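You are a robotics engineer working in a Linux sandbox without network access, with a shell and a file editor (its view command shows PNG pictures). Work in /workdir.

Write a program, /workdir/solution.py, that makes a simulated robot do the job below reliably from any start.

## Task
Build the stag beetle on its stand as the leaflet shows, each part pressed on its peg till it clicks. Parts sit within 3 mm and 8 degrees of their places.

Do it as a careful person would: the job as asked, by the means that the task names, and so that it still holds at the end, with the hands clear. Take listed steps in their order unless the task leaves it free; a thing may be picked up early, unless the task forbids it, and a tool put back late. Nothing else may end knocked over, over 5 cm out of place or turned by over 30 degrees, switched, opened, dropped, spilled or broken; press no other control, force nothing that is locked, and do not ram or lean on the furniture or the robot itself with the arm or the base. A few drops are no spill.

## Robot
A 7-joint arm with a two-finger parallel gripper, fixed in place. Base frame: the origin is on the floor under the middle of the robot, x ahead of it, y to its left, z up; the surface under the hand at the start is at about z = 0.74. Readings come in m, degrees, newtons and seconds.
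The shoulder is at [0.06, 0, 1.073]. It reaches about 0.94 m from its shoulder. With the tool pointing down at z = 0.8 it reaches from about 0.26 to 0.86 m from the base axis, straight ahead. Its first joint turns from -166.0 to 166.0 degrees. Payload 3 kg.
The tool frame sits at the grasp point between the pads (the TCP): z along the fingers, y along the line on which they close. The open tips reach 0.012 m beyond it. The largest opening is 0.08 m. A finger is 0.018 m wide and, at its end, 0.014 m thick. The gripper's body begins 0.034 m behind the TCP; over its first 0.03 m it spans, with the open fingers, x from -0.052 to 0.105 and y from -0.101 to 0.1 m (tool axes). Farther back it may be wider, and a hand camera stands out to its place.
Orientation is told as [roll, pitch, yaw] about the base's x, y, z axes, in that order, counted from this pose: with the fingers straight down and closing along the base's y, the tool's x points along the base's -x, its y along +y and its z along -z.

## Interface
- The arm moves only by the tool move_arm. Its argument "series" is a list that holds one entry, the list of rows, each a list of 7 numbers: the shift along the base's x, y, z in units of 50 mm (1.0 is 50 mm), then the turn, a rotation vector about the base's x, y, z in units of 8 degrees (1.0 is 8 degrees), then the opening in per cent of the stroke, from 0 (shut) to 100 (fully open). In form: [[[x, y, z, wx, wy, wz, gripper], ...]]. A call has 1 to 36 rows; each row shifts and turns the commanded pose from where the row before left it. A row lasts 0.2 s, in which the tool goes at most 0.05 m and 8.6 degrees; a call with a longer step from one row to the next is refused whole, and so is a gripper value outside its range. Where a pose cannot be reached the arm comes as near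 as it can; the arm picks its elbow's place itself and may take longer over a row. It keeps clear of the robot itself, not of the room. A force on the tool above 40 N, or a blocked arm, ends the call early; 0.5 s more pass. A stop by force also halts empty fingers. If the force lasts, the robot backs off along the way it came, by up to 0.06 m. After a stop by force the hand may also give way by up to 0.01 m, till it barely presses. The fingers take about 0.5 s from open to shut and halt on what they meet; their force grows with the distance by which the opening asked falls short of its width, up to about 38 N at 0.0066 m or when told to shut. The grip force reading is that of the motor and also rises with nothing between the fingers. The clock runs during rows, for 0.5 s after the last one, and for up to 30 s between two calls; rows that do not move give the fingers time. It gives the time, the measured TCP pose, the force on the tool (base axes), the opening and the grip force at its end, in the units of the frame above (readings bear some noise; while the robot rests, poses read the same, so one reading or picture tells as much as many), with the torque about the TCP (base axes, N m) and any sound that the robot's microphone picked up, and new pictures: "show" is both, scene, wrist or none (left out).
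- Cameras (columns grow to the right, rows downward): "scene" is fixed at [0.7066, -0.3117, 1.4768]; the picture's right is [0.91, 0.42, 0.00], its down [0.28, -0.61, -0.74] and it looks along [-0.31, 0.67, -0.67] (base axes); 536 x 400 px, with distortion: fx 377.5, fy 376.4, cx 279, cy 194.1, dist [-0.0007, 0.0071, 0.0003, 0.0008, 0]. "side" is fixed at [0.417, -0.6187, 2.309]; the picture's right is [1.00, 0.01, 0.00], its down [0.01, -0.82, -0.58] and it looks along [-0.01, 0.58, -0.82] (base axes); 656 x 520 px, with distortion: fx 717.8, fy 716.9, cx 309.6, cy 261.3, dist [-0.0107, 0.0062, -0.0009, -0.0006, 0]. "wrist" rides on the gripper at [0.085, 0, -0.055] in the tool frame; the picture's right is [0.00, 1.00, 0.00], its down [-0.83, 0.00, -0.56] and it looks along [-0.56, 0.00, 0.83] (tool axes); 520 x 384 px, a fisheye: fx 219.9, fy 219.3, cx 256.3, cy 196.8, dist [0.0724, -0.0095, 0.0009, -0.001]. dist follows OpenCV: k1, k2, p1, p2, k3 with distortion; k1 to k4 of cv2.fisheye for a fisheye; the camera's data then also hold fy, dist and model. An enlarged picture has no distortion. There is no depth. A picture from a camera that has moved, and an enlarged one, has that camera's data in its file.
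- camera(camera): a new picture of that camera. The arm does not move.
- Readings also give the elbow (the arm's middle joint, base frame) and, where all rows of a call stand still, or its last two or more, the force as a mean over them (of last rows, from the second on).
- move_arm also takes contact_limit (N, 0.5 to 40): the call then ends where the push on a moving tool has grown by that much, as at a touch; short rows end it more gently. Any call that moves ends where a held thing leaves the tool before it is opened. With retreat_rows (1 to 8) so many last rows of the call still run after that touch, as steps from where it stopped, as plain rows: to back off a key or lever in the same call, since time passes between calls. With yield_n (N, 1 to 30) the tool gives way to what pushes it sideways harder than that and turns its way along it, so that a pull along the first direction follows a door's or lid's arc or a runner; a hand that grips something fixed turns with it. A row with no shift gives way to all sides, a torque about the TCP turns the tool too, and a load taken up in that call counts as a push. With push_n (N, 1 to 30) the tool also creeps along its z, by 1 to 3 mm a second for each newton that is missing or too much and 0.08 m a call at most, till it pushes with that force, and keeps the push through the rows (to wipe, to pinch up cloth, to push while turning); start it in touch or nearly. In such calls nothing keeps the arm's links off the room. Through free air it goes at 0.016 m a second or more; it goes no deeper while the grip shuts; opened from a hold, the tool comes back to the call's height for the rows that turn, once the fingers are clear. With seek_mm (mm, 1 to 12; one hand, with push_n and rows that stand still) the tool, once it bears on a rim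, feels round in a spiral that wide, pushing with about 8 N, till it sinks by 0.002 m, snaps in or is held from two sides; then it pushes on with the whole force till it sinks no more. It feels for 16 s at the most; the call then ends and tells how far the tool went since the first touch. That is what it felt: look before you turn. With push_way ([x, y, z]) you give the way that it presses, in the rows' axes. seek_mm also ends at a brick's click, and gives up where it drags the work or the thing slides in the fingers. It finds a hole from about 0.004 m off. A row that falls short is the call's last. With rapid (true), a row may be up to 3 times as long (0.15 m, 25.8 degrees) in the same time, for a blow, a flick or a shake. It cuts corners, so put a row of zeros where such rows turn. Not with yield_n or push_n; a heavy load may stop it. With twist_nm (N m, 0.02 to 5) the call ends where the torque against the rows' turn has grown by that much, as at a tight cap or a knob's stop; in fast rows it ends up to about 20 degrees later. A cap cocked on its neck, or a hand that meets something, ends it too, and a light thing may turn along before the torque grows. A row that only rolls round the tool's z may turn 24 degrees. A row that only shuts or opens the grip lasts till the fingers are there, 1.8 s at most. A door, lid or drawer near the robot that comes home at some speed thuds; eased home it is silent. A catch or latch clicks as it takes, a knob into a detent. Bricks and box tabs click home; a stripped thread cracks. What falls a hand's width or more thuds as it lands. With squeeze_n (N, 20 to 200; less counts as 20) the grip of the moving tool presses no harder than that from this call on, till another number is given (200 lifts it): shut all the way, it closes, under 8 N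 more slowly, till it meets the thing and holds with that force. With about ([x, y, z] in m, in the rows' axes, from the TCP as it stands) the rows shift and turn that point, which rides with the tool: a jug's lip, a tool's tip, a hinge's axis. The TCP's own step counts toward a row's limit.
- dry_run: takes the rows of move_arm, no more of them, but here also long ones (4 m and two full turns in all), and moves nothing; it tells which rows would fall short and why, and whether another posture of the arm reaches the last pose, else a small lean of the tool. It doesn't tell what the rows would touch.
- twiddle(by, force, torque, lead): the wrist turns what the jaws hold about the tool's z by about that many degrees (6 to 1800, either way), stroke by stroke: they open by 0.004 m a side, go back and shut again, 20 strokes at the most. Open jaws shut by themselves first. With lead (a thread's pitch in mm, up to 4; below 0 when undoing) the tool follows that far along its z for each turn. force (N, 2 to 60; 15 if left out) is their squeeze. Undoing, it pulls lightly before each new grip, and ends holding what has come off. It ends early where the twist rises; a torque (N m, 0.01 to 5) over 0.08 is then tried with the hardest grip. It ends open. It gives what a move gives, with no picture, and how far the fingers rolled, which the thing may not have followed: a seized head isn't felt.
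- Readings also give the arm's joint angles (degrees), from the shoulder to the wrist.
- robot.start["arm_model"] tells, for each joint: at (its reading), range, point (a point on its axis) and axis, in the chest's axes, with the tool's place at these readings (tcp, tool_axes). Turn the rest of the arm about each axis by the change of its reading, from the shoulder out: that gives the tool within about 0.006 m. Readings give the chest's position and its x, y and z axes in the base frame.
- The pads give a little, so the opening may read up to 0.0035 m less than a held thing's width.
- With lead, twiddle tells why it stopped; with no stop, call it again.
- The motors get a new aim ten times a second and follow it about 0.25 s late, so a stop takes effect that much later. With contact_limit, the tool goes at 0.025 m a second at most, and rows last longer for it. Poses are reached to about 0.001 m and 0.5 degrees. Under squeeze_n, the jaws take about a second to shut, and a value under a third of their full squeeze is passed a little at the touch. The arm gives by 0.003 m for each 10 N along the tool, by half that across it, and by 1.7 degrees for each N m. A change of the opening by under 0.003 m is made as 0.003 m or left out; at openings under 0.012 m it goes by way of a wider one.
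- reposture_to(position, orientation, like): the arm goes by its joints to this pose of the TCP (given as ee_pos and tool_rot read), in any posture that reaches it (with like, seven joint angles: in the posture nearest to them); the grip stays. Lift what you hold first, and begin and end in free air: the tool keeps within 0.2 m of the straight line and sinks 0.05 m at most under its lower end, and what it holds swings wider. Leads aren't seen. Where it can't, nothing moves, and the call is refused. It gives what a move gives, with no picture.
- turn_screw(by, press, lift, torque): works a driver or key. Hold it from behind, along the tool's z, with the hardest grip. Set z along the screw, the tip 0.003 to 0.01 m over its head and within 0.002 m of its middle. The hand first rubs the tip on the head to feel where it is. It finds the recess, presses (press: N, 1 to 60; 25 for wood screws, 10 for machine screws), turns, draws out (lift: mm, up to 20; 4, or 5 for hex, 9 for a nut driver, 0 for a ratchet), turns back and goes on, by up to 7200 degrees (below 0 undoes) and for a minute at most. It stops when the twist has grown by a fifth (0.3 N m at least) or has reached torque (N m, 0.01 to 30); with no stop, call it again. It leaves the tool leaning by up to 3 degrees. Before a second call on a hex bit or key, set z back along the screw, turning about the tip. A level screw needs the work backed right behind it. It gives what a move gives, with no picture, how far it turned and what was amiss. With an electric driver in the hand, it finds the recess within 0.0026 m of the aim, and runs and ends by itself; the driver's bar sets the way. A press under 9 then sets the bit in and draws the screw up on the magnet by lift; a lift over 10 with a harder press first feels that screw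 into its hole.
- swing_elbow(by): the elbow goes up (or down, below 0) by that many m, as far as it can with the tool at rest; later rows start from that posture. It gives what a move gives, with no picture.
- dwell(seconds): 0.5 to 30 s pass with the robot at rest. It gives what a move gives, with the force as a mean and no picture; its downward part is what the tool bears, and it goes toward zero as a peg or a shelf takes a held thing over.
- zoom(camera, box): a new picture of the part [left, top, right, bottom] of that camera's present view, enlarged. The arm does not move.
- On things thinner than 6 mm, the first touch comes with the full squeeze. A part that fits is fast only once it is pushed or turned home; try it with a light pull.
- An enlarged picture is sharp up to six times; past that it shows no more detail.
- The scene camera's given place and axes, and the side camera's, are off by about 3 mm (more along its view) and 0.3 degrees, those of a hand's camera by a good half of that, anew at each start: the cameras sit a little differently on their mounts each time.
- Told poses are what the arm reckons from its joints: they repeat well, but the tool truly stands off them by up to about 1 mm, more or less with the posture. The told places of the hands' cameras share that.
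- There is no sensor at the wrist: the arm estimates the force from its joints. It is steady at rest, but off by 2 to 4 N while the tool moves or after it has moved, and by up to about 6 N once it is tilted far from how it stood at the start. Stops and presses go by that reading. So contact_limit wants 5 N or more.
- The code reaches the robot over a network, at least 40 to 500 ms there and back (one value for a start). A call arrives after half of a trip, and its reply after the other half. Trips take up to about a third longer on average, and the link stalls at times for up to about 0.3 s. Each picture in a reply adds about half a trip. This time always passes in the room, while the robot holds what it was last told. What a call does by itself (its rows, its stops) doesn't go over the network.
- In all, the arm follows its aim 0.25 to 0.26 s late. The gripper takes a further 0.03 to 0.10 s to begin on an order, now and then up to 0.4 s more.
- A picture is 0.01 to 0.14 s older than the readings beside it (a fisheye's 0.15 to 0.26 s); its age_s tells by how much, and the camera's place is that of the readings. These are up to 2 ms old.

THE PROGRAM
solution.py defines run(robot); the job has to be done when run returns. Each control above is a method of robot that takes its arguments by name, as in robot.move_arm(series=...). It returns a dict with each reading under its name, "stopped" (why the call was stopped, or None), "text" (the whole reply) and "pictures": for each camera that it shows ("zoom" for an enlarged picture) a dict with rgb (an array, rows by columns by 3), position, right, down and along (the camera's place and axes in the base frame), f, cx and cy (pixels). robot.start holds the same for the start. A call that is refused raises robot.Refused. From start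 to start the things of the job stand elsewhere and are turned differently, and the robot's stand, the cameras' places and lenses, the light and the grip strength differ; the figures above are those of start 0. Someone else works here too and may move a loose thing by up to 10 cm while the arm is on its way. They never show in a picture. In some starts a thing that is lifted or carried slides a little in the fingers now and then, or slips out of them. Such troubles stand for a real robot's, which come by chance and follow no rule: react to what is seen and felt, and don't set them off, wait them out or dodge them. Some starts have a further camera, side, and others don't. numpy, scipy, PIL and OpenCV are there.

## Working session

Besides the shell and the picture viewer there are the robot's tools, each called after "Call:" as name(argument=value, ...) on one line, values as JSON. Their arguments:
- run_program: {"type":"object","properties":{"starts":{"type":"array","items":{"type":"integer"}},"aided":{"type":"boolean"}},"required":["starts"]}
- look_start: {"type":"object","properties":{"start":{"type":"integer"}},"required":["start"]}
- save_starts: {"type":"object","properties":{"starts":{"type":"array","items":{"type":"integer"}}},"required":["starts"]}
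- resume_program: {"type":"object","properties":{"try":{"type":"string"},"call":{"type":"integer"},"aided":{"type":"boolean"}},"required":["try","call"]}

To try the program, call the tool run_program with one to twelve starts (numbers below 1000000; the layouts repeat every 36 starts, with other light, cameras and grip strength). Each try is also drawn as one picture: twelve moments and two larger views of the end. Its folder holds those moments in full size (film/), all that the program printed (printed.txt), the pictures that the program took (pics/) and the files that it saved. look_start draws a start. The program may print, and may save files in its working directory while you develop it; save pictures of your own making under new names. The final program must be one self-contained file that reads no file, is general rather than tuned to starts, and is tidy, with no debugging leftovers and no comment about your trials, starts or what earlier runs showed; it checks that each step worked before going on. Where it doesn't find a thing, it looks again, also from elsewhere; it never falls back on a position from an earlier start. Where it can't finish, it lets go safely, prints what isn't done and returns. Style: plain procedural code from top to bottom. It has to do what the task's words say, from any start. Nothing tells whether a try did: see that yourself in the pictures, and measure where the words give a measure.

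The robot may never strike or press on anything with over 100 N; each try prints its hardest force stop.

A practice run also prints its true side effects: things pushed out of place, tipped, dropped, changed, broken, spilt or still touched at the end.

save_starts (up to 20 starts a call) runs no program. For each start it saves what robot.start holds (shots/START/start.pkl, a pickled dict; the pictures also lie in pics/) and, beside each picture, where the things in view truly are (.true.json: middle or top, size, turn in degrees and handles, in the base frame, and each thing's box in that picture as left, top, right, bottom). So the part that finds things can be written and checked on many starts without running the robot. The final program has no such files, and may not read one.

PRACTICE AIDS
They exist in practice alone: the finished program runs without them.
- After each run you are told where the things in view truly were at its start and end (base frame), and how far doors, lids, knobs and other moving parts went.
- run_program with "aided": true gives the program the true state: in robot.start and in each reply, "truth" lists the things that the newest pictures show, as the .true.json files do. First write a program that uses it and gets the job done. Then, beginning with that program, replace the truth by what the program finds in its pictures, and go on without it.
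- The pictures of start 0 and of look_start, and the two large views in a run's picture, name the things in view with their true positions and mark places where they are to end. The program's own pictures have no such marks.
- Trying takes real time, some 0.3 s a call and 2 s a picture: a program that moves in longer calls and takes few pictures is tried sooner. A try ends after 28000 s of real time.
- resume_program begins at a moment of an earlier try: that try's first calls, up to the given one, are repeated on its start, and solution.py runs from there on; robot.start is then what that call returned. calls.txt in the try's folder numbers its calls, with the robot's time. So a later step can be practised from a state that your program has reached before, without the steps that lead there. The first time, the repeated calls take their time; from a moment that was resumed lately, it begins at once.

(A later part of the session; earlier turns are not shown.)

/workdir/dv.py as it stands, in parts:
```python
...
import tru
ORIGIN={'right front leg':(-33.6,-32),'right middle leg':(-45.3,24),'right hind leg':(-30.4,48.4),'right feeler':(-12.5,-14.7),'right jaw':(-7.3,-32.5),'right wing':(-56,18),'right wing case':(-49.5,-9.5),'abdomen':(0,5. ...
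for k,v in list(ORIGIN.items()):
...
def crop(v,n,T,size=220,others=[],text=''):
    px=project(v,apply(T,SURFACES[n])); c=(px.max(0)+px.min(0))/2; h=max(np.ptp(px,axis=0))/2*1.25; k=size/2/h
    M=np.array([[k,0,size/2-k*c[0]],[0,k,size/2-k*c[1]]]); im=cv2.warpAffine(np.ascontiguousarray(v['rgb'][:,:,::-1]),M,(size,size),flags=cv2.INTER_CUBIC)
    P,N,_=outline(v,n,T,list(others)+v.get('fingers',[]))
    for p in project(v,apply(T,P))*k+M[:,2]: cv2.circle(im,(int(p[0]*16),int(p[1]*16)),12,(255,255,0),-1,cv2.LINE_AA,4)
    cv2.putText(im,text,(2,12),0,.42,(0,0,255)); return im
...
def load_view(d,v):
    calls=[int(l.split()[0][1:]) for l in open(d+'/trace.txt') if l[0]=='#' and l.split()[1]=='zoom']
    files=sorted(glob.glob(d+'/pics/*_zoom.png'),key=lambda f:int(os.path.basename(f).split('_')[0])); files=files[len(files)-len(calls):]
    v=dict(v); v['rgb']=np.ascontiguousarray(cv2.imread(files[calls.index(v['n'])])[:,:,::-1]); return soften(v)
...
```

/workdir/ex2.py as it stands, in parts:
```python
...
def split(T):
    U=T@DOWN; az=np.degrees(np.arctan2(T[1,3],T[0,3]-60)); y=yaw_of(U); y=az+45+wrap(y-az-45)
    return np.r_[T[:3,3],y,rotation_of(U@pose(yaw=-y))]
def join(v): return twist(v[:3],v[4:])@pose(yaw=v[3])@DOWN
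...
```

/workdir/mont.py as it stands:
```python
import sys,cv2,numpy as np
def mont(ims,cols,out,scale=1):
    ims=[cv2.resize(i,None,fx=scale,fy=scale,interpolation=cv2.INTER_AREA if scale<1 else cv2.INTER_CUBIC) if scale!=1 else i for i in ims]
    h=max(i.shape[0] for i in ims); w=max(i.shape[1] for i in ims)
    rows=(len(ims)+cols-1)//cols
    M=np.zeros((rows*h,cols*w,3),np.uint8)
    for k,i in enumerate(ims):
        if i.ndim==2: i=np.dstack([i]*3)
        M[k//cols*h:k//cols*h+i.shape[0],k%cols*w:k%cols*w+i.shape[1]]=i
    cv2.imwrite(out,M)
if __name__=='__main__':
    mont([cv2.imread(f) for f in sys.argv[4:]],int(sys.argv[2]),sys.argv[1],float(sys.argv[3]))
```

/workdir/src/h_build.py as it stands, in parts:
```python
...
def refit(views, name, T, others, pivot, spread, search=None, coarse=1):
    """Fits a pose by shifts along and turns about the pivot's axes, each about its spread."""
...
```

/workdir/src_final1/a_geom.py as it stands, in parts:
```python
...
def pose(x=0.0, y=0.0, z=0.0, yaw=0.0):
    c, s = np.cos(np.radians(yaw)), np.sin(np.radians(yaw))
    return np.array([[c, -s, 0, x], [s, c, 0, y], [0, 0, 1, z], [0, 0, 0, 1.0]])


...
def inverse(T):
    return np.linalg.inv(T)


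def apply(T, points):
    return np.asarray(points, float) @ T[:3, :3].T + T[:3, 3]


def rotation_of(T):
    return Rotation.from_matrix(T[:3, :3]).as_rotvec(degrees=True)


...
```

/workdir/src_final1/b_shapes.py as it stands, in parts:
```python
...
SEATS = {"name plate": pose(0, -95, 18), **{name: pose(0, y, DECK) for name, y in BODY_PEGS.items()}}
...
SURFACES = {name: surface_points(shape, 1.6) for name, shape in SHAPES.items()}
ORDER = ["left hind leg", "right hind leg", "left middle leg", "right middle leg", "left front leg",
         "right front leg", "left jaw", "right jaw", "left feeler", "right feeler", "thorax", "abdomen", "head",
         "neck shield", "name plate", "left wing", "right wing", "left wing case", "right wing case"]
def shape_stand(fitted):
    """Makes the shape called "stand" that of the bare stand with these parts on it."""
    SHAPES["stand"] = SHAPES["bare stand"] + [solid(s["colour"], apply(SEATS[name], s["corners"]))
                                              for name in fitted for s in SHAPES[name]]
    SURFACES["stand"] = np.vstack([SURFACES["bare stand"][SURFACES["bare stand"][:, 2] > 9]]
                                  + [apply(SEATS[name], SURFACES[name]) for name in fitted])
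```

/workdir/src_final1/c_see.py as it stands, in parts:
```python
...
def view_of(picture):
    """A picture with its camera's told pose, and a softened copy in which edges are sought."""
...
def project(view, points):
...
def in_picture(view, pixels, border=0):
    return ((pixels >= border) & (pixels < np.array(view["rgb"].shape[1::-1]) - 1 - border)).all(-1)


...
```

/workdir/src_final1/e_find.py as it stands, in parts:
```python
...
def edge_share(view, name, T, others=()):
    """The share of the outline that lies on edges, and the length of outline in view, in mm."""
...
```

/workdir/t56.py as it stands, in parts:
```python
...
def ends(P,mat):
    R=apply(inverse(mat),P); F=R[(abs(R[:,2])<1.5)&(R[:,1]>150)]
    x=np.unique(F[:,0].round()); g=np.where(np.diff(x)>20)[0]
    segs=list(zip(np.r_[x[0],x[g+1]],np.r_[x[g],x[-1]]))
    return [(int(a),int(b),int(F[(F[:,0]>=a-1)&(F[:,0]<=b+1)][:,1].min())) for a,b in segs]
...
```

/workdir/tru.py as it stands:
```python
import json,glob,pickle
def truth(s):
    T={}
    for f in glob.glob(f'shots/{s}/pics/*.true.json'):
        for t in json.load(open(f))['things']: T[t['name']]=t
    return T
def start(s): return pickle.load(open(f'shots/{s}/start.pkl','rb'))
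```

View /workdir/runs/052_start97/film.png

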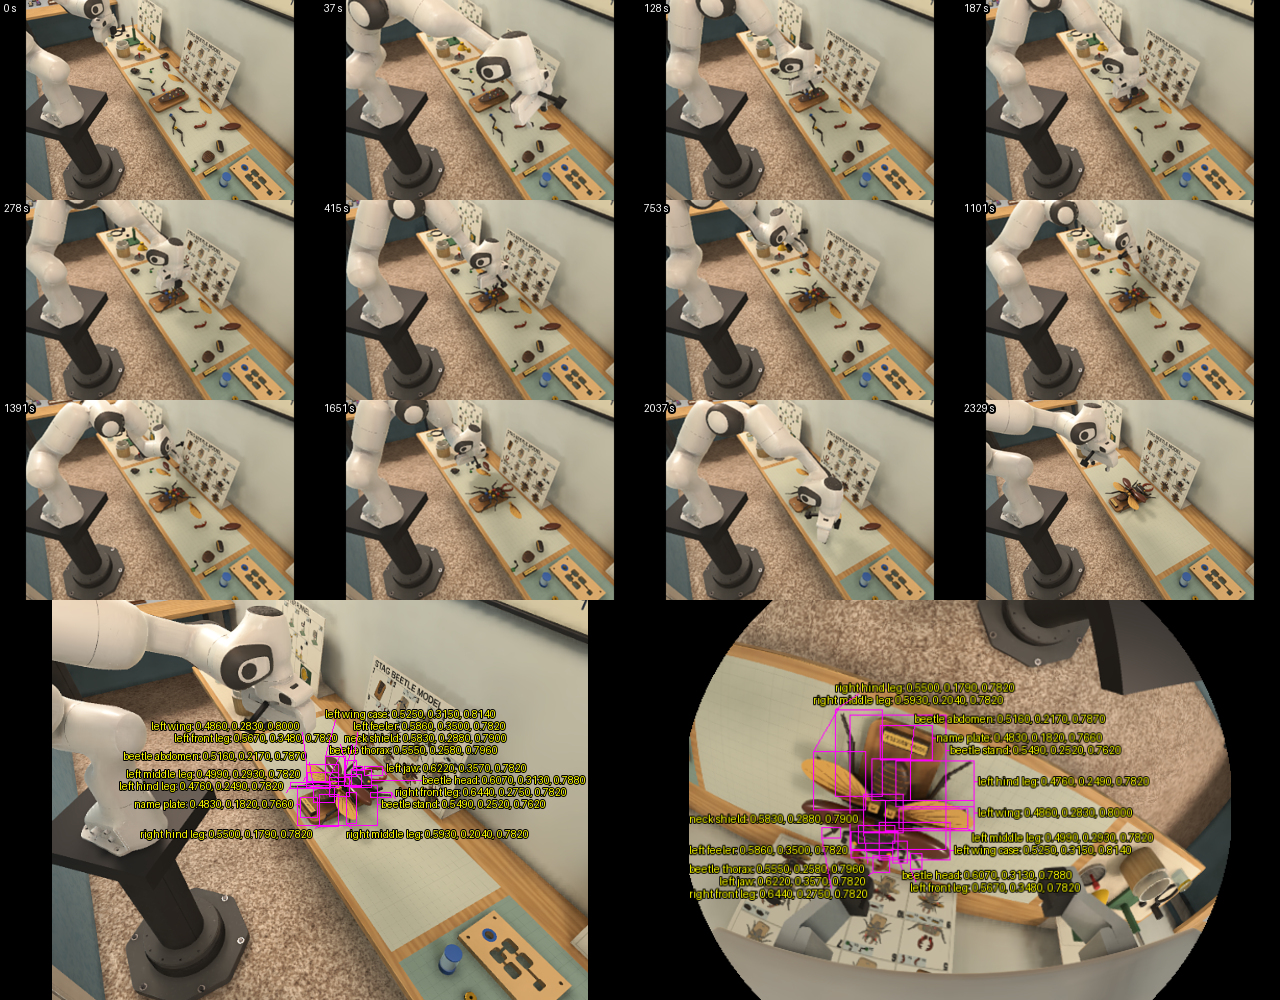

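```bash
cd /workdir && sed -i -E 's/best_grip\(job, (name|"stand"), /best_grip(job, /' src/g_plan.py src/h_build.py && grep -n "best_grip(" src/*_*.py dev_a.py | cut -c1-170 && ./build.sh final && rm -rf src_final1 && cp -r src src_final1 && md5sum solution.py
```

```text
src/g_plan.py:199:def best_grip(job, T, grips, points, ends=()):
src/g_plan.py:220:    return best_grip(job, T, grips, points)
src/g_plan.py:322:            touch, tries = best_grip(job, T, touches, points, path), tries + 1
src/g_plan.py:342:        touch = best_grip(job, T, touches, points, [pose(*share * shift) @ T for share in (1, 0.65, 0.3)])
src/h_build.py:291:    grip = best_grip(job, stand, grips_of("stand", STAND_GRIPS), points, path[1::2])
src/h_build.py:489:    touch = best_grip(job, seat, touches, obstacles(job, [name]))
76352009787ef2e520f0ecf86897b4f9  solution.py
```

Call:
run_program(starts=[200,201,202,203,204])

```text
start 200: the program ran to its end; ended at 1563 s after 627 calls; force stops 0; side effects: none; picture: runs/053_start200/film.png
truly, at the start (base frame, m): beetle stand middle [0.47, 0.124, 0.762], turned -88.0 degrees; beetle abdomen middle [0.375, -0.215, 0.751], turned -102.0 degrees; beetle thorax middle [0.476, 0.496, 0.759], turned -38.0 degrees; neck shield middle [0.536, -0.252, 0.754], turned -93.0 degrees; beetle head middle [0.365, 0.494, 0.752], turned 11.0 degrees; name plate middle [0.424, -0.287, 0.747], turned -142.0 degrees; left front leg middle [0.511, 0.273, 0.746], turned -82.0 degrees; left middle leg middle [0.379, 0.39, 0.746], turned -98.0 degrees; left hind leg middle [0.39, 0.275, 0.746], turned -120.0 degrees; left jaw middle [0.645, 0.572, 0.746], turned 37.0 degrees; left feeler middle [0.528, 0.37, 0.746], turned -83.0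 degrees; left wing middle [0.604, 0.273, 0.745], turned -96.0 degrees; left wing case middle [0.685, 0.432, 0.748], turned -98.0 degrees; right front leg middle [0.682, -0.169, 0.746], turned -177.0 degrees; right middle leg middle [0.493, -0.17, 0.746], turned -2.0 degrees; right hind leg middle [0.431, 0.001, 0.746], turned 79.0 degrees
truly, at the end (base frame, m): beetle stand middle [0.47, 0.122, 0.762], turned -87.0 degrees; beetle abdomen middle [0.421, 0.119, 0.787], turned -87.0 degrees; beetle thorax middle [0.477, 0.122, 0.796], turned -87.0 degrees; neck shield middle [0.519, 0.125, 0.79], turned -87.0 degrees; beetle head middle [0.554, 0.126, 0.788], turned -87.0 degrees; name plate middle [0.374, 0.117, 0.766], turned -87.0 degrees; left front leg middle [0.549, 0.179, 0.782], turned -87.0 degrees; left middle leg middle [0.462, 0.186, 0.782], turned -87.0 degrees; left hind leg middle [0.415, 0.17, 0.782], turned -87.0 degrees; left jaw middle [0.595, 0.148, 0.782], turned -87.0 degrees; left feeler middle [0.564, 0.167, 0.782], turned -87.0 degrees; left wing middle [0.445, 0.188, 0.8], turned -87.0 degrees; left wing case middle [0.496, 0.184, 0.814], turned -88.0 degrees; right front leg middle [0.555, 0.073, 0.782], turned -87.0 degrees; right middle leg middle [0.469, 0.057, 0.782], turned -87.0 degrees; right hind leg middle [0.42, 0.068, 0.782], turned -87.0 degrees
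The beetle is built.

start 201: the program ran to its end; ended at 1412 s after 595 calls; force stops 0; side effects: none; picture: runs/053_start201/film.png
truly, at the start (base frame, m): beetle stand middle [0.433, 0.412, 0.762], turned -47.0 degrees; beetle abdomen middle [0.684, 0.051, 0.751], turned 44.0 degrees; beetle thorax middle [0.175, 0.664, 0.759], turned 108.0 degrees; neck shield middle [0.754, 0.233, 0.754], turned 44.0 degrees; beetle head middle [0.072, 0.617, 0.752], turned 12.0 degrees; name plate middle [0.632, 0.003, 0.747], turned 95.0 degrees; left front leg middle [0.35, 0.509, 0.746], turned -37.0 degrees; left middle leg middle [0.218, 0.541, 0.746], turned -50.0 degrees; left hind leg middle [0.258, 0.435, 0.746], turned -75.0 degrees; left jaw middle [0.143, 0.501, 0.746], turned 43.0 degrees; left feeler middle [0.294, 0.6, 0.746], turned -46.0 degrees; left wing middle [0.403, 0.611, 0.745], turned -49.0 degrees; left wing case middle [0.336, 0.769, 0.748], turned -26.0 degrees; right front leg middle [0.545, 0.32, 0.746], turned -47.0 degrees; right middle leg middle [0.597, 0.15, 0.746], turned -59.0 degrees; right hind leg middle [0.47, 0.223, 0.746], turned -8.0 degrees
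truly, at the end (base frame, m): beetle stand middle [0.433, 0.412, 0.762], turned -48.0 degrees; beetle abdomen middle [0.397, 0.38, 0.787], turned -48.0 degrees; beetle thorax middle [0.438, 0.417, 0.796], turned -47.0 degrees; neck shield middle [0.469, 0.446, 0.79], turned -48.0 degrees; beetle head middle [0.494, 0.469, 0.788], turned -47.0 degrees; name plate middle [0.361, 0.347, 0.766], turned -48.0 degrees; left front leg middle [0.457, 0.507, 0.782], turned -48.0 degrees; left middle leg middle [0.385, 0.457, 0.782], turned -47.0 degrees; left hind leg middle [0.359, 0.414, 0.782], turned -47.0 degrees; left jaw middle [0.512, 0.512, 0.782], turned -48.0 degrees; left feeler middle [0.476, 0.507, 0.782], turned -48.0 degrees; left wing middle [0.371, 0.447, 0.8], turned -47.0 degrees; left wing case middle [0.413, 0.477, 0.814], turned -48.0 degrees; right front leg middle [0.529, 0.428, 0.782], turned -48.0 degrees; right middle leg middle [0.473, 0.361, 0.782], turned -48.0 degrees; right hind leg middle [0.428, 0.34, 0.782], turned -48.0 degrees
The beetle is built.

start 202: the program ran to its end; ended at 1197 s after 570 calls; force stops 0; side effects: none; picture: runs/053_start202/film.png
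truly, at the start (base frame, m): beetle stand middle [0.299, 0.416, 0.762], turned -50.0 degrees; beetle abdomen middle [0.535, 0.146, 0.751], turned -57.0 degrees; beetle thorax middle [0.004, 0.612, 0.759], turned 171.0 degrees; neck shield middle [0.594, 0.221, 0.754], turned -26.0 degrees; beetle head middle [0.093, 0.824, 0.752], turned 77.0 degrees; name plate middle [0.561, 0.044, 0.747], turned -98.0 degrees; left front leg middle [0.252, 0.559, 0.746], turned -36.0 degrees; left middle leg middle [0.1, 0.532, 0.746], turned -43.0 degrees; left hind leg middle [0.152, 0.47, 0.746], turned -75.0 degrees; left jaw middle [0.231, 0.66, 0.746], turned -39.0 degrees; left feeler middle [0.14, 0.65, 0.746], turned -52.0 degrees; left wing middle [0.363, 0.594, 0.745], turned -30.0 degrees; left wing case middle [0.183, 0.787, 0.748], turned -123.0 degrees; right front leg middle [0.435, 0.376, 0.746], turned -52.0 degrees; right middle leg middle [0.432, 0.218, 0.746], turned -37.0 degrees; right hind leg middle [0.376, 0.253, 0.746], turned -4.0 degrees
truly, at the end (base frame, m): beetle stand middle [0.3, 0.412, 0.762], turned -49.0 degrees; beetle abdomen middle [0.263, 0.38, 0.787], turned -50.0 degrees; beetle thorax middle [0.306, 0.417, 0.796], turned -49.0 degrees; neck shield middle [0.337, 0.444, 0.79], turned -49.0 degrees; beetle head middle [0.363, 0.467, 0.788], turned -49.0 degrees; name plate middle [0.227, 0.348, 0.766], turned -49.0 degrees; left front leg middle [0.327, 0.505, 0.782], turned -49.0 degrees; left middle leg middle [0.254, 0.458, 0.782], turned -49.0 degrees; left hind leg middle [0.227, 0.416, 0.782], turned -49.0 degrees; left jaw middle [0.382, 0.509, 0.782], turned -49.0 degrees; left feeler middle [0.347, 0.505, 0.782],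 turned -50.0 degrees; left wing middle [0.24, 0.449, 0.8], turned -49.0 degrees; left wing case middle [0.282, 0.477, 0.814], turned -49.0 degrees; right front leg middle [0.397, 0.426, 0.782], turned -48.0 degrees; right middle leg middle [0.339, 0.36, 0.782], turned -49.0 degrees; right hind leg middle [0.293, 0.339, 0.782], turned -50.0 degrees
The beetle is built.

start 203: the program ran to its end; ended at 1428 s after 646 calls; force stops 0; side effects: none; picture: runs/053_start203/film.png
truly, at the start (base frame, m): beetle stand middle [0.275, 0.444, 0.762], turned -41.0 degrees; beetle abdomen middle [0.634, 0.218, 0.751], turned 113.0 degrees; beetle thorax middle [-0.022, 0.743, 0.759], turned -13.0 degrees; neck shield middle [0.698, 0.377, 0.754], turned -109.0 degrees; beetle head middle [0.059, 0.724, 0.752], turned 46.0 degrees; name plate middle [0.552, 0.107, 0.747], turned 17.0 degrees; left front leg middle [0.209, 0.58, 0.746], turned -37.0 degrees; left middle leg middle [0.05, 0.577, 0.746], turned -39.0 degrees; left hind leg middle [0.117, 0.506, 0.746], turned -75.0 degrees; left jaw middle [0.127, 0.794, 0.746], turned 73.0 degrees; left feeler middle [0.093, 0.655, 0.746], turned -72.0 degrees; left wing middle [0.24, 0.68, 0.745], turned -37.0 degrees; left wing case middle [0.231, 0.83, 0.748], turned -76.0 degrees; right front leg middle [0.408, 0.39, 0.746], turned -50.0 degrees; right middle leg middle [0.445, 0.176, 0.746], turned -110.0 degrees; right hind leg middle [0.335, 0.295, 0.746], turned -9.0 degrees
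truly, at the end (base frame, m): beetle stand middle [0.275, 0.444, 0.762], turned -41.0 degrees; beetle abdomen middle [0.243, 0.407, 0.787], turned -40.0 degrees; beetle thorax middle [0.28, 0.45, 0.796], turned -41.0 degrees; neck shield middle [0.307, 0.481, 0.79], turned -41.0 degrees; beetle head middle [0.33, 0.507, 0.788], turned -42.0 degrees; name plate middle [0.212, 0.371, 0.766], turned -41.0 degrees; left front leg middle [0.289, 0.54, 0.782], turned -41.0 degrees; left middle leg middle [0.223, 0.483, 0.782], turned -41.0 degrees; left hind leg middle [0.202, 0.438, 0.782], turned -41.0 degrees; left jaw middle [0.343, 0.552, 0.782], turned -41.0 degrees; left feeler middle [0.307, 0.543, 0.782], turned -41.0 degrees; left wing middle [0.21, 0.471, 0.8], turned -41.0 degrees; left wing case middle [0.248, 0.506, 0.814], turned -41.0 degrees; right front leg middle [0.369, 0.471, 0.782], turned -41.0 degrees; right middle leg middle [0.321, 0.398, 0.782], turned -41.0 degrees; right hind leg middle [0.279, 0.371, 0.782], turned -41.0 degrees
The beetle is built.

start 204: the program ran to its end; ended at 1399 s after 620 calls; force stops 0; side effects: none; picture: runs/053_start204/film.png
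truly, at the start (base frame, m): beetle stand middle [0.469, 0.439, 0.762], turned -53.0 degrees; beetle abdomen middle [0.639, 0.104, 0.751], turned -30.0 degrees; beetle thorax middle [0.041, 0.654, 0.759], turned -103.0 degrees; neck shield middle [0.748, 0.152, 0.754], turned 105.0 degrees; beetle head middle [0.161, 0.628, 0.752], turned 128.0 degrees; name plate middle [0.664, 0.022, 0.747], turned 28.0 degrees; left front leg middle [0.352, 0.519, 0.746], turned -26.0 degrees; left middle leg middle [0.214, 0.525, 0.746], turned -46.0 degrees; left hind leg middle [0.296, 0.365, 0.746], turned -135.0 degrees; left jaw middle [0.164, 0.466, 0.746], turned 54.0 degrees; left feeler middle [0.332, 0.677, 0.746], turned -18.0 degrees; left wing middle [0.42, 0.606, 0.745], turned -50.0 degrees; left wing case middle [0.303, 0.834, 0.748], turned -19.0 degrees; right front leg middle [0.545, 0.32, 0.746], turned -47.0 degrees; right middle leg middle [0.568, 0.181, 0.746], turned -41.0 degrees; right hind leg middle [0.375, 0.244, 0.746], turned -2.0 degrees
truly, at the end (base frame, m): beetle stand middle [0.441, 0.414, 0.762], turned -53.0 degrees; beetle abdomen middle [0.402, 0.385, 0.787], turned -53.0 degrees; beetle thorax middle [0.447, 0.419, 0.796], turned -53.0 degrees; neck shield middle [0.48, 0.444, 0.79], turned -53.0 degrees; beetle head middle [0.507, 0.465, 0.788], turned -53.0 degrees; name plate middle [0.364, 0.356, 0.766], turned -53.0 degrees; left front leg middle [0.474, 0.506, 0.782], turned -53.0 degrees; left middle leg middle [0.398, 0.463, 0.782], turned -52.0 degrees; left hind leg middle [0.368, 0.423, 0.782], turned -53.0 degrees; left jaw middle [0.529, 0.506, 0.782], turned -53.0 degrees; left feeler middle [0.493, 0.505, 0.782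], turned -53.0 degrees; left wing middle [0.383, 0.455, 0.8], turned -53.0 degrees; left wing case middle [0.427, 0.481, 0.814], turned -53.0 degrees; right front leg middle [0.538, 0.422, 0.782], turned -53.0 degrees; right middle leg middle [0.476, 0.36, 0.782], turned -53.0 degrees; right hind leg middle [0.429, 0.342, 0.782], turned -54.0 degrees
The beetle is built.
```

Call:
run_program(starts=[217,223,229,242,251])

```text
start 217: the program ran to its end; ended at 1379 s after 607 calls; force stops 0; side effects: none; picture: runs/054_start217/film.png
truly, at the start (base frame, m): beetle stand middle [0.554, 0.075, 0.762], turned -87.0 degrees; beetle abdomen middle [0.54, -0.321, 0.751], turned 115.0 degrees; beetle thorax middle [0.717, 0.478, 0.759], turned 34.0 degrees; neck shield middle [0.759, -0.225, 0.754], turned 147.0 degrees; beetle head middle [0.46, 0.542, 0.752], turned -69.0 degrees; name plate middle [0.456, -0.36, 0.747], turned 2.0 degrees; left front leg middle [0.579, 0.221, 0.746], turned -86.0 degrees; left middle leg middle [0.45, 0.27, 0.746], turned -73.0 degrees; left hind leg middle [0.437, 0.243, 0.746], turned -121.0 degrees; left jaw middle [0.498, 0.438, 0.746], turned -9.0 degrees; left feeler middle [0.617, 0.398, 0.746], turned -82.0 degrees; left wing middle [0.675, 0.224, 0.745], turned -92.0 degrees; left wing case middle [0.733, 0.384, 0.748], turned -7.0 degrees; right front leg middle [0.568, -0.043, 0.746], turned -90.0 degrees; right middle leg middle [0.447, -0.174, 0.746], turned -96.0 degrees; right hind leg middle [0.445, -0.086, 0.746], turned -54.0 degrees
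truly, at the end (base frame, m): beetle stand middle [0.546, 0.074, 0.762], turned -88.0 degrees; beetle abdomen middle [0.498, 0.072, 0.787], turned -88.0 degrees; beetle thorax middle [0.554, 0.075, 0.796], turned -88.0 degrees; neck shield middle [0.595, 0.077, 0.79], turned -87.0 degrees; beetle head middle [0.63, 0.078, 0.788], turned -88.0 degrees; name plate middle [0.45, 0.07, 0.766], turned -88.0 degrees; left front leg middle [0.626, 0.131, 0.782], turned -88.0 degrees; left middle leg middle [0.539, 0.139, 0.782], turned -87.0 degrees; left hind leg middle [0.492, 0.123, 0.782], turned -87.0 degrees; left jaw middle [0.671, 0.099, 0.782], turned -88.0 degrees; left feeler middle [0.64, 0.119, 0.782], turned -87.0 degrees; left wing middle [0.522, 0.141, 0.8], turned -88.0 degrees; left wing case middle [0.572, 0.136, 0.814], turned -88.0 degrees; right front leg middle [0.63, 0.025, 0.782], turned -87.0 degrees; right middle leg middle [0.544, 0.009, 0.782], turned -88.0 degrees; right hind leg middle [0.496, 0.021, 0.782], turned -87.0 degrees
The beetle is built.

start 223: the program ran to its end; ended at 1289 s after 590 calls; force stops 0; side effects: none; picture: runs/054_start223/film.png
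truly, at the start (base frame, m): beetle stand middle [0.507, 0.122, 0.762], turned -91.0 degrees; beetle abdomen middle [0.469, -0.246, 0.751], turned -75.0 degrees; beetle thorax middle [0.374, 0.509, 0.759], turned 143.0 degrees; neck shield middle [0.622, -0.198, 0.754], turned 113.0 degrees; beetle head middle [0.476, 0.513, 0.752], turned 27.0 degrees; name plate middle [0.387, -0.27, 0.747], turned 114.0 degrees; left front leg middle [0.518, 0.253, 0.746], turned -82.0 degrees; left middle leg middle [0.429, 0.379, 0.746], turned -80.0 degrees; left hind leg middle [0.39, 0.275, 0.746], turned -120.0 degrees; left jaw middle [0.719, 0.408, 0.746], turned -104.0 degrees; left feeler middle [0.556, 0.406, 0.746], turned -78.0 degrees; left wing middle [0.621, 0.281, 0.745], turned -93.0 degrees; left wing case middle [0.632, 0.444, 0.748], turned 87.0 degrees; right front leg middle [0.527, 0.0, 0.746], turned -90.0 degrees; right middle leg middle [0.42, -0.133, 0.746], turned -77.0 degrees; right hind leg middle [0.39, -0.025, 0.746], turned -51.0 degrees
truly, at the end (base frame, m): beetle stand middle [0.489, 0.122, 0.762], turned -91.0 degrees; beetle abdomen middle [0.44, 0.123, 0.787], turned -91.0 degrees; beetle thorax middle [0.496, 0.122, 0.796], turned -91.0 degrees; neck shield middle [0.538, 0.122, 0.79], turned -91.0 degrees; beetle head middle [0.572, 0.121, 0.788], turned -91.0 degrees; name plate middle [0.392, 0.124, 0.766], turned -91.0 degrees; left front leg middle [0.571, 0.174, 0.782], turned -91.0 degrees; left middle leg middle [0.485, 0.187, 0.782], turned -91.0 degrees; left hind leg middle [0.437, 0.174, 0.782], turned -91.0 degrees; left jaw middle [0.615, 0.14, 0.782], turned -91.0 degrees; left feeler middle [0.586, 0.161, 0.782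], turned -91.0 degrees; left wing middle [0.469, 0.19, 0.8], turned -91.0 degrees; left wing case middle [0.518, 0.183, 0.814], turned -90.0 degrees; right front leg middle [0.57, 0.068, 0.782], turned -91.0 degrees; right middle leg middle [0.483, 0.058, 0.782], turned -91.0 degrees; right hind leg middle [0.436, 0.072, 0.782], turned -91.0 degrees
The beetle is built.

start 229: the program ran to its end; ended at 1363 s after 613 calls; force stops 0; side effects: none; picture: runs/054_start229/film.png
truly, at the start (base frame, m): beetle stand middle [0.517, 0.169, 0.762], turned -84.0 degrees; beetle abdomen middle [0.461, -0.244, 0.751], turned -41.0 degrees; beetle thorax middle [0.459, 0.557, 0.759], turned -121.0 degrees; neck shield middle [0.691, -0.117, 0.754], turned -154.0 degrees; beetle head middle [0.446, 0.651, 0.752], turned -16.0 degrees; name plate middle [0.572, -0.13, 0.747], turned -24.0 degrees; left front leg middle [0.567, 0.311, 0.746], turned -78.0 degrees; left middle leg middle [0.436, 0.43, 0.746], turned -94.0 degrees; left hind leg middle [0.44, 0.325, 0.746], turned -120.0 degrees; left jaw middle [0.582, 0.397, 0.746], turned -97.0 degrees; left feeler middle [0.551, 0.471, 0.746], turned -114.0 degrees; left wing middle [0.674, 0.358, 0.745], turned -99.0 degrees; left wing case middle [0.682, 0.502, 0.748], turned -84.0 degrees; right front leg middle [0.575, 0.041, 0.746], turned -96.0 degrees; right middle leg middle [0.458, -0.1, 0.746], turned -77.0 degrees; right hind leg middle [0.437, 0.02, 0.746], turned -52.0 degrees
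truly, at the end (base frame, m): beetle stand middle [0.516, 0.167, 0.762], turned -84.0 degrees; beetle abdomen middle [0.467, 0.162, 0.787], turned -86.0 degrees; beetle thorax middle [0.523, 0.168, 0.796], turned -84.0 degrees; neck shield middle [0.564, 0.172, 0.79], turned -84.0 degrees; beetle head middle [0.599, 0.176, 0.788], turned -83.0 degrees; name plate middle [0.42, 0.157, 0.766], turned -84.0 degrees; left front leg middle [0.592, 0.228, 0.782], turned -84.0 degrees; left middle leg middle [0.504, 0.231, 0.782], turned -84.0 degrees; left hind leg middle [0.458, 0.212, 0.782], turned -84.0 degrees; left jaw middle [0.639, 0.199, 0.782], turned -84.0 degrees; left feeler middle [0.607, 0.217, 0.782], turned -84.0 degrees; left wing middle [0.487, 0.232, 0.8], turned -84.0 degrees; left wing case middle [0.538, 0.23, 0.814], turned -84.0 degrees; right front leg middle [0.602, 0.122, 0.782], turned -84.0 degrees; right middle leg middle [0.517, 0.102, 0.782], turned -85.0 degrees; right hind leg middle [0.469, 0.111, 0.782], turned -84.0 degrees
The beetle is built.

start 242: the program ran to its end; ended at 1148 s after 541 calls; force stops 0; side effects: none; picture: runs/054_start242/film.png
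truly, at the start (base frame, m): beetle stand middle [0.459, 0.121, 0.762], turned -93.0 degrees; beetle abdomen middle [0.515, -0.249, 0.751], turned 144.0 degrees; beetle thorax middle [0.395, 0.525, 0.759], turned 102.0 degrees; neck shield middle [0.623, -0.293, 0.754], turned 168.0 degrees; beetle head middle [0.506, 0.54, 0.752], turned -179.0 degrees; name plate middle [0.412, -0.246, 0.747], turned -104.0 degrees; left front leg middle [0.507, 0.262, 0.746], turned -82.0 degrees; left middle leg middle [0.404, 0.344, 0.746], turned -87.0 degrees; left hind leg middle [0.389, 0.286, 0.746], turned -121.0 degrees; left jaw middle [0.525, 0.358, 0.746], turned -96.0 degrees; left feeler middle [0.533, 0.437, 0.746], turned -70.0 degrees; left wing middle [0.594, 0.259, 0.745], turned -90.0 degrees; left wing case middle [0.686, 0.457, 0.748], turned 120.0 degrees; right front leg middle [0.527, -0.016, 0.746], turned -97.0 degrees; right middle leg middle [0.393, -0.11, 0.746], turned -83.0 degrees; right hind leg middle [0.395, -0.028, 0.746], turned -54.0 degrees
truly, at the end (base frame, m): beetle stand middle [0.458, 0.12, 0.762], turned -92.0 degrees; beetle abdomen middle [0.41, 0.122, 0.787], turned -93.0 degrees; beetle thorax middle [0.466, 0.12, 0.796], turned -92.0 degrees; neck shield middle [0.507, 0.119, 0.79], turned -92.0 degrees; beetle head middle [0.542, 0.117, 0.788], turned -93.0 degrees; name plate middle [0.362, 0.124, 0.766], turned -92.0 degrees; left front leg middle [0.542, 0.171, 0.782], turned -92.0 degrees; left middle leg middle [0.456, 0.185, 0.782], turned -92.0 degrees; left hind leg middle [0.408, 0.173, 0.782], turned -92.0 degrees; left jaw middle [0.585, 0.136, 0.782], turned -92.0 degrees; left feeler middle [0.556, 0.158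, 0.782], turned -92.0 degrees; left wing middle [0.44, 0.189, 0.8], turned -92.0 degrees; left wing case middle [0.49, 0.18, 0.814], turned -92.0 degrees; right front leg middle [0.538, 0.064, 0.782], turned -93.0 degrees; right middle leg middle [0.451, 0.056, 0.782], turned -93.0 degrees; right hind leg middle [0.404, 0.072, 0.782], turned -93.0 degrees
The beetle is built.

start 251: the program ran to its end; ended at 1379 s after 637 calls; force stops 0; side effects: none; picture: runs/054_start251/film.png
truly, at the start (base frame, m): beetle stand middle [0.623, 0.108, 0.762], turned -89.0 degrees; beetle abdomen middle [0.619, -0.229, 0.751], turned -128.0 degrees; beetle thorax middle [0.613, 0.488, 0.759], turned -160.0 degrees; neck shield middle [0.84, -0.168, 0.754], turned -82.0 degrees; beetle head middle [0.547, 0.607, 0.752], turned -8.0 degrees; name plate middle [0.535, -0.287, 0.747], turned -52.0 degrees; left front leg middle [0.669, 0.275, 0.746], turned -88.0 degrees; left middle leg middle [0.545, 0.379, 0.746], turned -87.0 degrees; left hind leg middle [0.54, 0.275, 0.746], turned -120.0 degrees; left jaw middle [0.798, 0.427, 0.746], turned -61.0 degrees; left feeler middle [0.676, 0.379, 0.746], turned -98.0 degrees; left wing middle [0.763, 0.297, 0.745], turned -87.0 degrees; left wing case middle [0.738, 0.554, 0.748], turned 88.0 degrees; right front leg middle [0.677, -0.023, 0.746], turned -178.0 degrees; right middle leg middle [0.576, -0.11, 0.746], turned -81.0 degrees; right hind leg middle [0.542, -0.031, 0.746], turned -54.0 degrees
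truly, at the end (base frame, m): beetle stand middle [0.622, 0.11, 0.762], turned -90.0 degrees; beetle abdomen middle [0.574, 0.11, 0.787], turned -91.0 degrees; beetle thorax middle [0.63, 0.11, 0.796], turned -90.0 degrees; neck shield middle [0.671, 0.11, 0.79], turned -90.0 degrees; beetle head middle [0.706, 0.11, 0.788], turned -91.0 degrees; name plate middle [0.526, 0.11, 0.766], turned -91.0 degrees; left front leg middle [0.704, 0.163, 0.782], turned -90.0 degrees; left middle leg middle [0.617, 0.175, 0.782], turned -90.0 degrees; left hind leg middle [0.57, 0.161, 0.782], turned -89.0 degrees; left jaw middle [0.748, 0.13, 0.782], turned -90.0 degrees; left feeler middle [0.718, 0.151, 0.782], turned -90.0 degrees; left wing middle [0.601, 0.177, 0.8], turned -90.0 degrees; left wing case middle [0.652, 0.171, 0.814], turned -90.0 degrees; right front leg middle [0.704, 0.057, 0.782], turned -91.0 degrees; right middle leg middle [0.617, 0.045, 0.782], turned -90.0 degrees; right hind leg middle [0.57, 0.059, 0.782], turned -89.0 degrees
The beetle is built.
```

```bash
cd /workdir && md5sum solution.py && cat src_final1/[a-z]*_*.py | md5sum && d=runs/053_start200 && ls $d $d/film && ls $d/pics | tail -4 && head -5 $d/calls.txt | cut -c1-250 && tail -8 $d/calls.txt | cut -c1-250 && cat $d/printed.txt && cat $d/pics/$(ls $d/pics | grep json | sort -n | tail -1) | head -c 700; python3 -c "
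import cv2,glob
for f in sorted(glob.glob('$d/film/*')): 
    im=cv2.imread(f); print(f, None if im is None else im.shape)"
```

```text
76352009787ef2e520f0ecf86897b4f9  solution.py
76352009787ef2e520f0ecf86897b4f9  -
runs/053_start200:
calls.txt
film
film.png
pics
printed.txt
solution.py

runs/053_start200/film:
00_0s.png
01_36s.png
02_102s.png
03_129s.png
04_205s.png
05_313s.png
06_493s.png
07_683s.png
08_961s.png
09_1133s.png
10_1343s.png
11_1563s.png
672_zoom.json
672_zoom.png
679_zoom.json
679_zoom.png
1 6.2 s move_arm
2 6.6 s zoom
3 8.8 s move_arm
4 9.2 s zoom
5 11.4 s move_arm
620 1547.9 s move_arm
621 1549.8 s move_arm
622 1551.0 s move_arm
623 1552.3 s move_arm
624 1554.0 s move_arm
625 1554.4 s zoom
626 1556.8 s move_arm
627 1562.4 s move_arm
The beetle is built.
{"position": [0.4885, 0.1961, 0.9071], "right": [0.999, 0.0447, -0.0081], "down": [0.0414, -0.8228, 0.5668], "along": [0.0188, -0.5666, -0.8238], "f": 630.6, "cx": 260.9, "cy": 220.4, "age_s": 0.173}runs/053_start200/film/00_0s.png (400, 640, 3)
runs/053_start200/film/01_36s.png (400, 640, 3)
runs/053_start200/film/02_102s.png (400, 640, 3)
runs/053_start200/film/03_129s.png (400, 640, 3)
runs/053_start200/film/04_205s.png (400, 640, 3)
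runs/053_start200/film/05_313s.png (400, 640, 3)
runs/053_start200/film/06_493s.png (400, 640, 3)
runs/053_start200/film/07_683s.png (400, 640, 3)
runs/053_start200/film/08_961s.png (400, 640, 3)
runs/053_start200/film/09_1133s.png (400, 640, 3)
runs/053_start200/film/10_1343s.png (400, 640, 3)
runs/053_start200/film/11_1563s.png (400, 640, 3)
```

```bash
cd /workdir && cat > t63.py <<'EOF'
# offline check of the four parts that the truth list leaves out, from each try's own pictures
exec(open('dv.py').read())
import json
END={200:(470,122,-87),201:(433,412,-48),202:(300,412,-49),203:(275,444,-41),204:(441,414,-53),217:(546,74,-88),223:(489,122,-91),229:(516,167,-84),242:(458,120,-92),251:(622,110,-90)}
FOUR=['right jaw','right feeler','right wing','right wing case']
def load(f):
    p=json.load(open(f[:-3]+'json')); p['rgb']=np.ascontiguousarray(cv2.imread(f)[:,:,::-1]); v=view_of(p); v['fingers']=[]; return v
tiles=[]
for s,(x,y,a) in END.items():
    d=glob.glob(f'runs/05[34]_start{s}')[0]; S=pose(x,y,740,a)
    F=sorted(glob.glob(d+'/pics/*_zoom.png'),key=lambda f:int(os.path.basename(f).split('_')[0]))
    line=f'{s}'; row=[]
    for name in FOUR:
        back={'right wing case':1,'right wing':16}.get(name,75)
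        shape_stand([n for n in ORDER[:{1:19,16:17,75:12}[back]] if n!=name]); C=[]
        for f in F[-back:]:
            v=load(f); seat=S@SEATS[name]
            if in_picture(v,project(v,apply(seat,SURFACES[name][::20]))).mean()<(0.6 if back>1 else 0.1): continue
            U=refit([v],'stand',S,[(name,seat)],seat,(3,3,1,.2,.2,1),(4,4,0,0,0,2)); seat=U@SEATS[name]
            T=refit([v],name,seat,[('stand',U)],seat,(3,3,0.01,3,3,5),(4,4,0,0,0,8))
            sh,L=edge_share(v,name,T,[('stand',U)]); C.append((sh*min(L,250),sh,inverse(seat)@T,v,T,U))
        if not C: line+=f' | {name}: no view'; row.append(np.zeros((200,200,3),np.uint8)); continue
        _,sh,D,v,T,U=max(C,key=lambda c:c[0])
        line+=f' | {name[6:]} {np.hypot(*D[:2,3]):.1f}mm {np.linalg.norm(rotation_of(D)):.1f}deg fit{sh:.2f}'
        row.append(crop(v,name,U@SEATS[name],200,[('stand',U)],f'{s} {name[6:]}'))
    print(line,flush=True); tiles.append(np.hstack(row))
cv2.imwrite('v/four.png',np.hstack([np.vstack(tiles[:5]),np.vstack(tiles[5:])]))
EOF
timeout 560 python3 t63.py
python3 - <<'EOF'
import glob,re,cv2,numpy as np
for d in sorted(glob.glob('/workdir/runs/05[34]_start*')):
    L=[l.split() for l in open(d+'/calls.txt') if l[0].isdigit()]; s=''.join('z' if l[3]=='zoom' else 'm' for l in L)
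    print(d[-3:],'searches at calls',[(m.start()+1,s[:m.start()].count('z')) for m in re.finditer('(mz){4,}',s) if m.start()>32], 'other calls',{l[3] for l in L}-{'zoom','move_arm'})
T=[cv2.imread(d+'/film.png')[600:1000,690:1230] for d in sorted(glob.glob('/workdir/runs/05[34]_start*'))]
T=[cv2.imread(sorted(glob.glob(d+'/film/*'))[-1]) for d in sorted(glob.glob('/workdir/runs/05[34]_start*'))]
T=[cv2.resize(t,(480,300),interpolation=cv2.INTER_AREA) for t in T]+[np.zeros((300,480,3),np.uint8)]*2
cv2.imwrite('/workdir/v/ends.png',np.vstack([np.hstack(T[k:k+3]) for k in range(0,12,3)]))
EOF
```

```text
200 | jaw 0.6mm 0.7deg fit0.69 | feeler 1.5mm 1.4deg fit0.49 | wing 0.5mm 0.3deg fit0.82 | wing case 3.2mm 1.7deg fit0.56
201 | jaw 0.1mm 0.6deg fit0.83 | feeler 0.8mm 0.7deg fit0.88 | wing 0.2mm 0.4deg fit0.64 | wing case 0.3mm 0.4deg fit0.78
202 | jaw 0.1mm 0.8deg fit0.87 | feeler 0.3mm 1.4deg fit0.73 | wing 0.2mm 0.7deg fit0.59 | wing case 3.2mm 3.2deg fit0.62
203 | jaw 0.4mm 0.8deg fit0.83 | feeler 0.3mm 0.8deg fit0.61 | wing 0.3mm 0.4deg fit0.60 | wing case 3.3mm 1.1deg fit0.53
204 | jaw 4.4mm 3.1deg fit0.84 | feeler 1.6mm 1.5deg fit0.54 | wing 2.4mm 1.3deg fit0.53 | wing case 2.8mm 3.0deg fit0.63
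217 | jaw 0.2mm 0.6deg fit0.83 | feeler 0.5mm 1.6deg fit0.79 | wing 0.2mm 1.4deg fit0.66 | wing case 0.4mm 0.5deg fit0.66
223 | jaw 0.2mm 0.6deg fit0.78 | feeler 0.3mm 1.2deg fit0.81 | wing 0.7mm 0.4deg fit0.64 | wing case 3.6mm 0.8deg fit0.76
229 | jaw 0.3mm 1.2deg fit0.81 | feeler 0.2mm 0.7deg fit0.63 | wing 0.4mm 2.1deg fit0.68 | wing case 0.1mm 0.9deg fit0.79
242 | jaw 1.9mm 1.9deg fit0.72 | feeler 0.8mm 0.6deg fit0.84 | wing 2.8mm 2.9deg fit0.53 | wing case 1.2mm 1.5deg fit0.59
251 | jaw 0.5mm 0.6deg fit0.64 | feeler 0.5mm 0.8deg fit0.92 | wing 0.1mm 0.7deg fit0.60 | wing case 0.6mm 0.6deg fit0.77
200 searches at calls [(383, 95), (483, 124), (527, 136)] other calls set()
201 searches at calls [(194, 50)] other calls set()
202 searches at calls [(538, 134)] other calls set()
203 searches at calls [(310, 75), (452, 111), (594, 147)] other calls set()
204 searches at calls [(83, 27)] other calls set()
217 searches at calls [(100, 31)] other calls set()
223 searches at calls [] other calls set()
229 searches at calls [(65, 23), (426, 107)] other calls {'reposture_to'}
242 searches at calls [] other calls {'reposture_to'}
251 searches at calls [(171, 46), (407, 102), (423, 108)] other calls set()
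```

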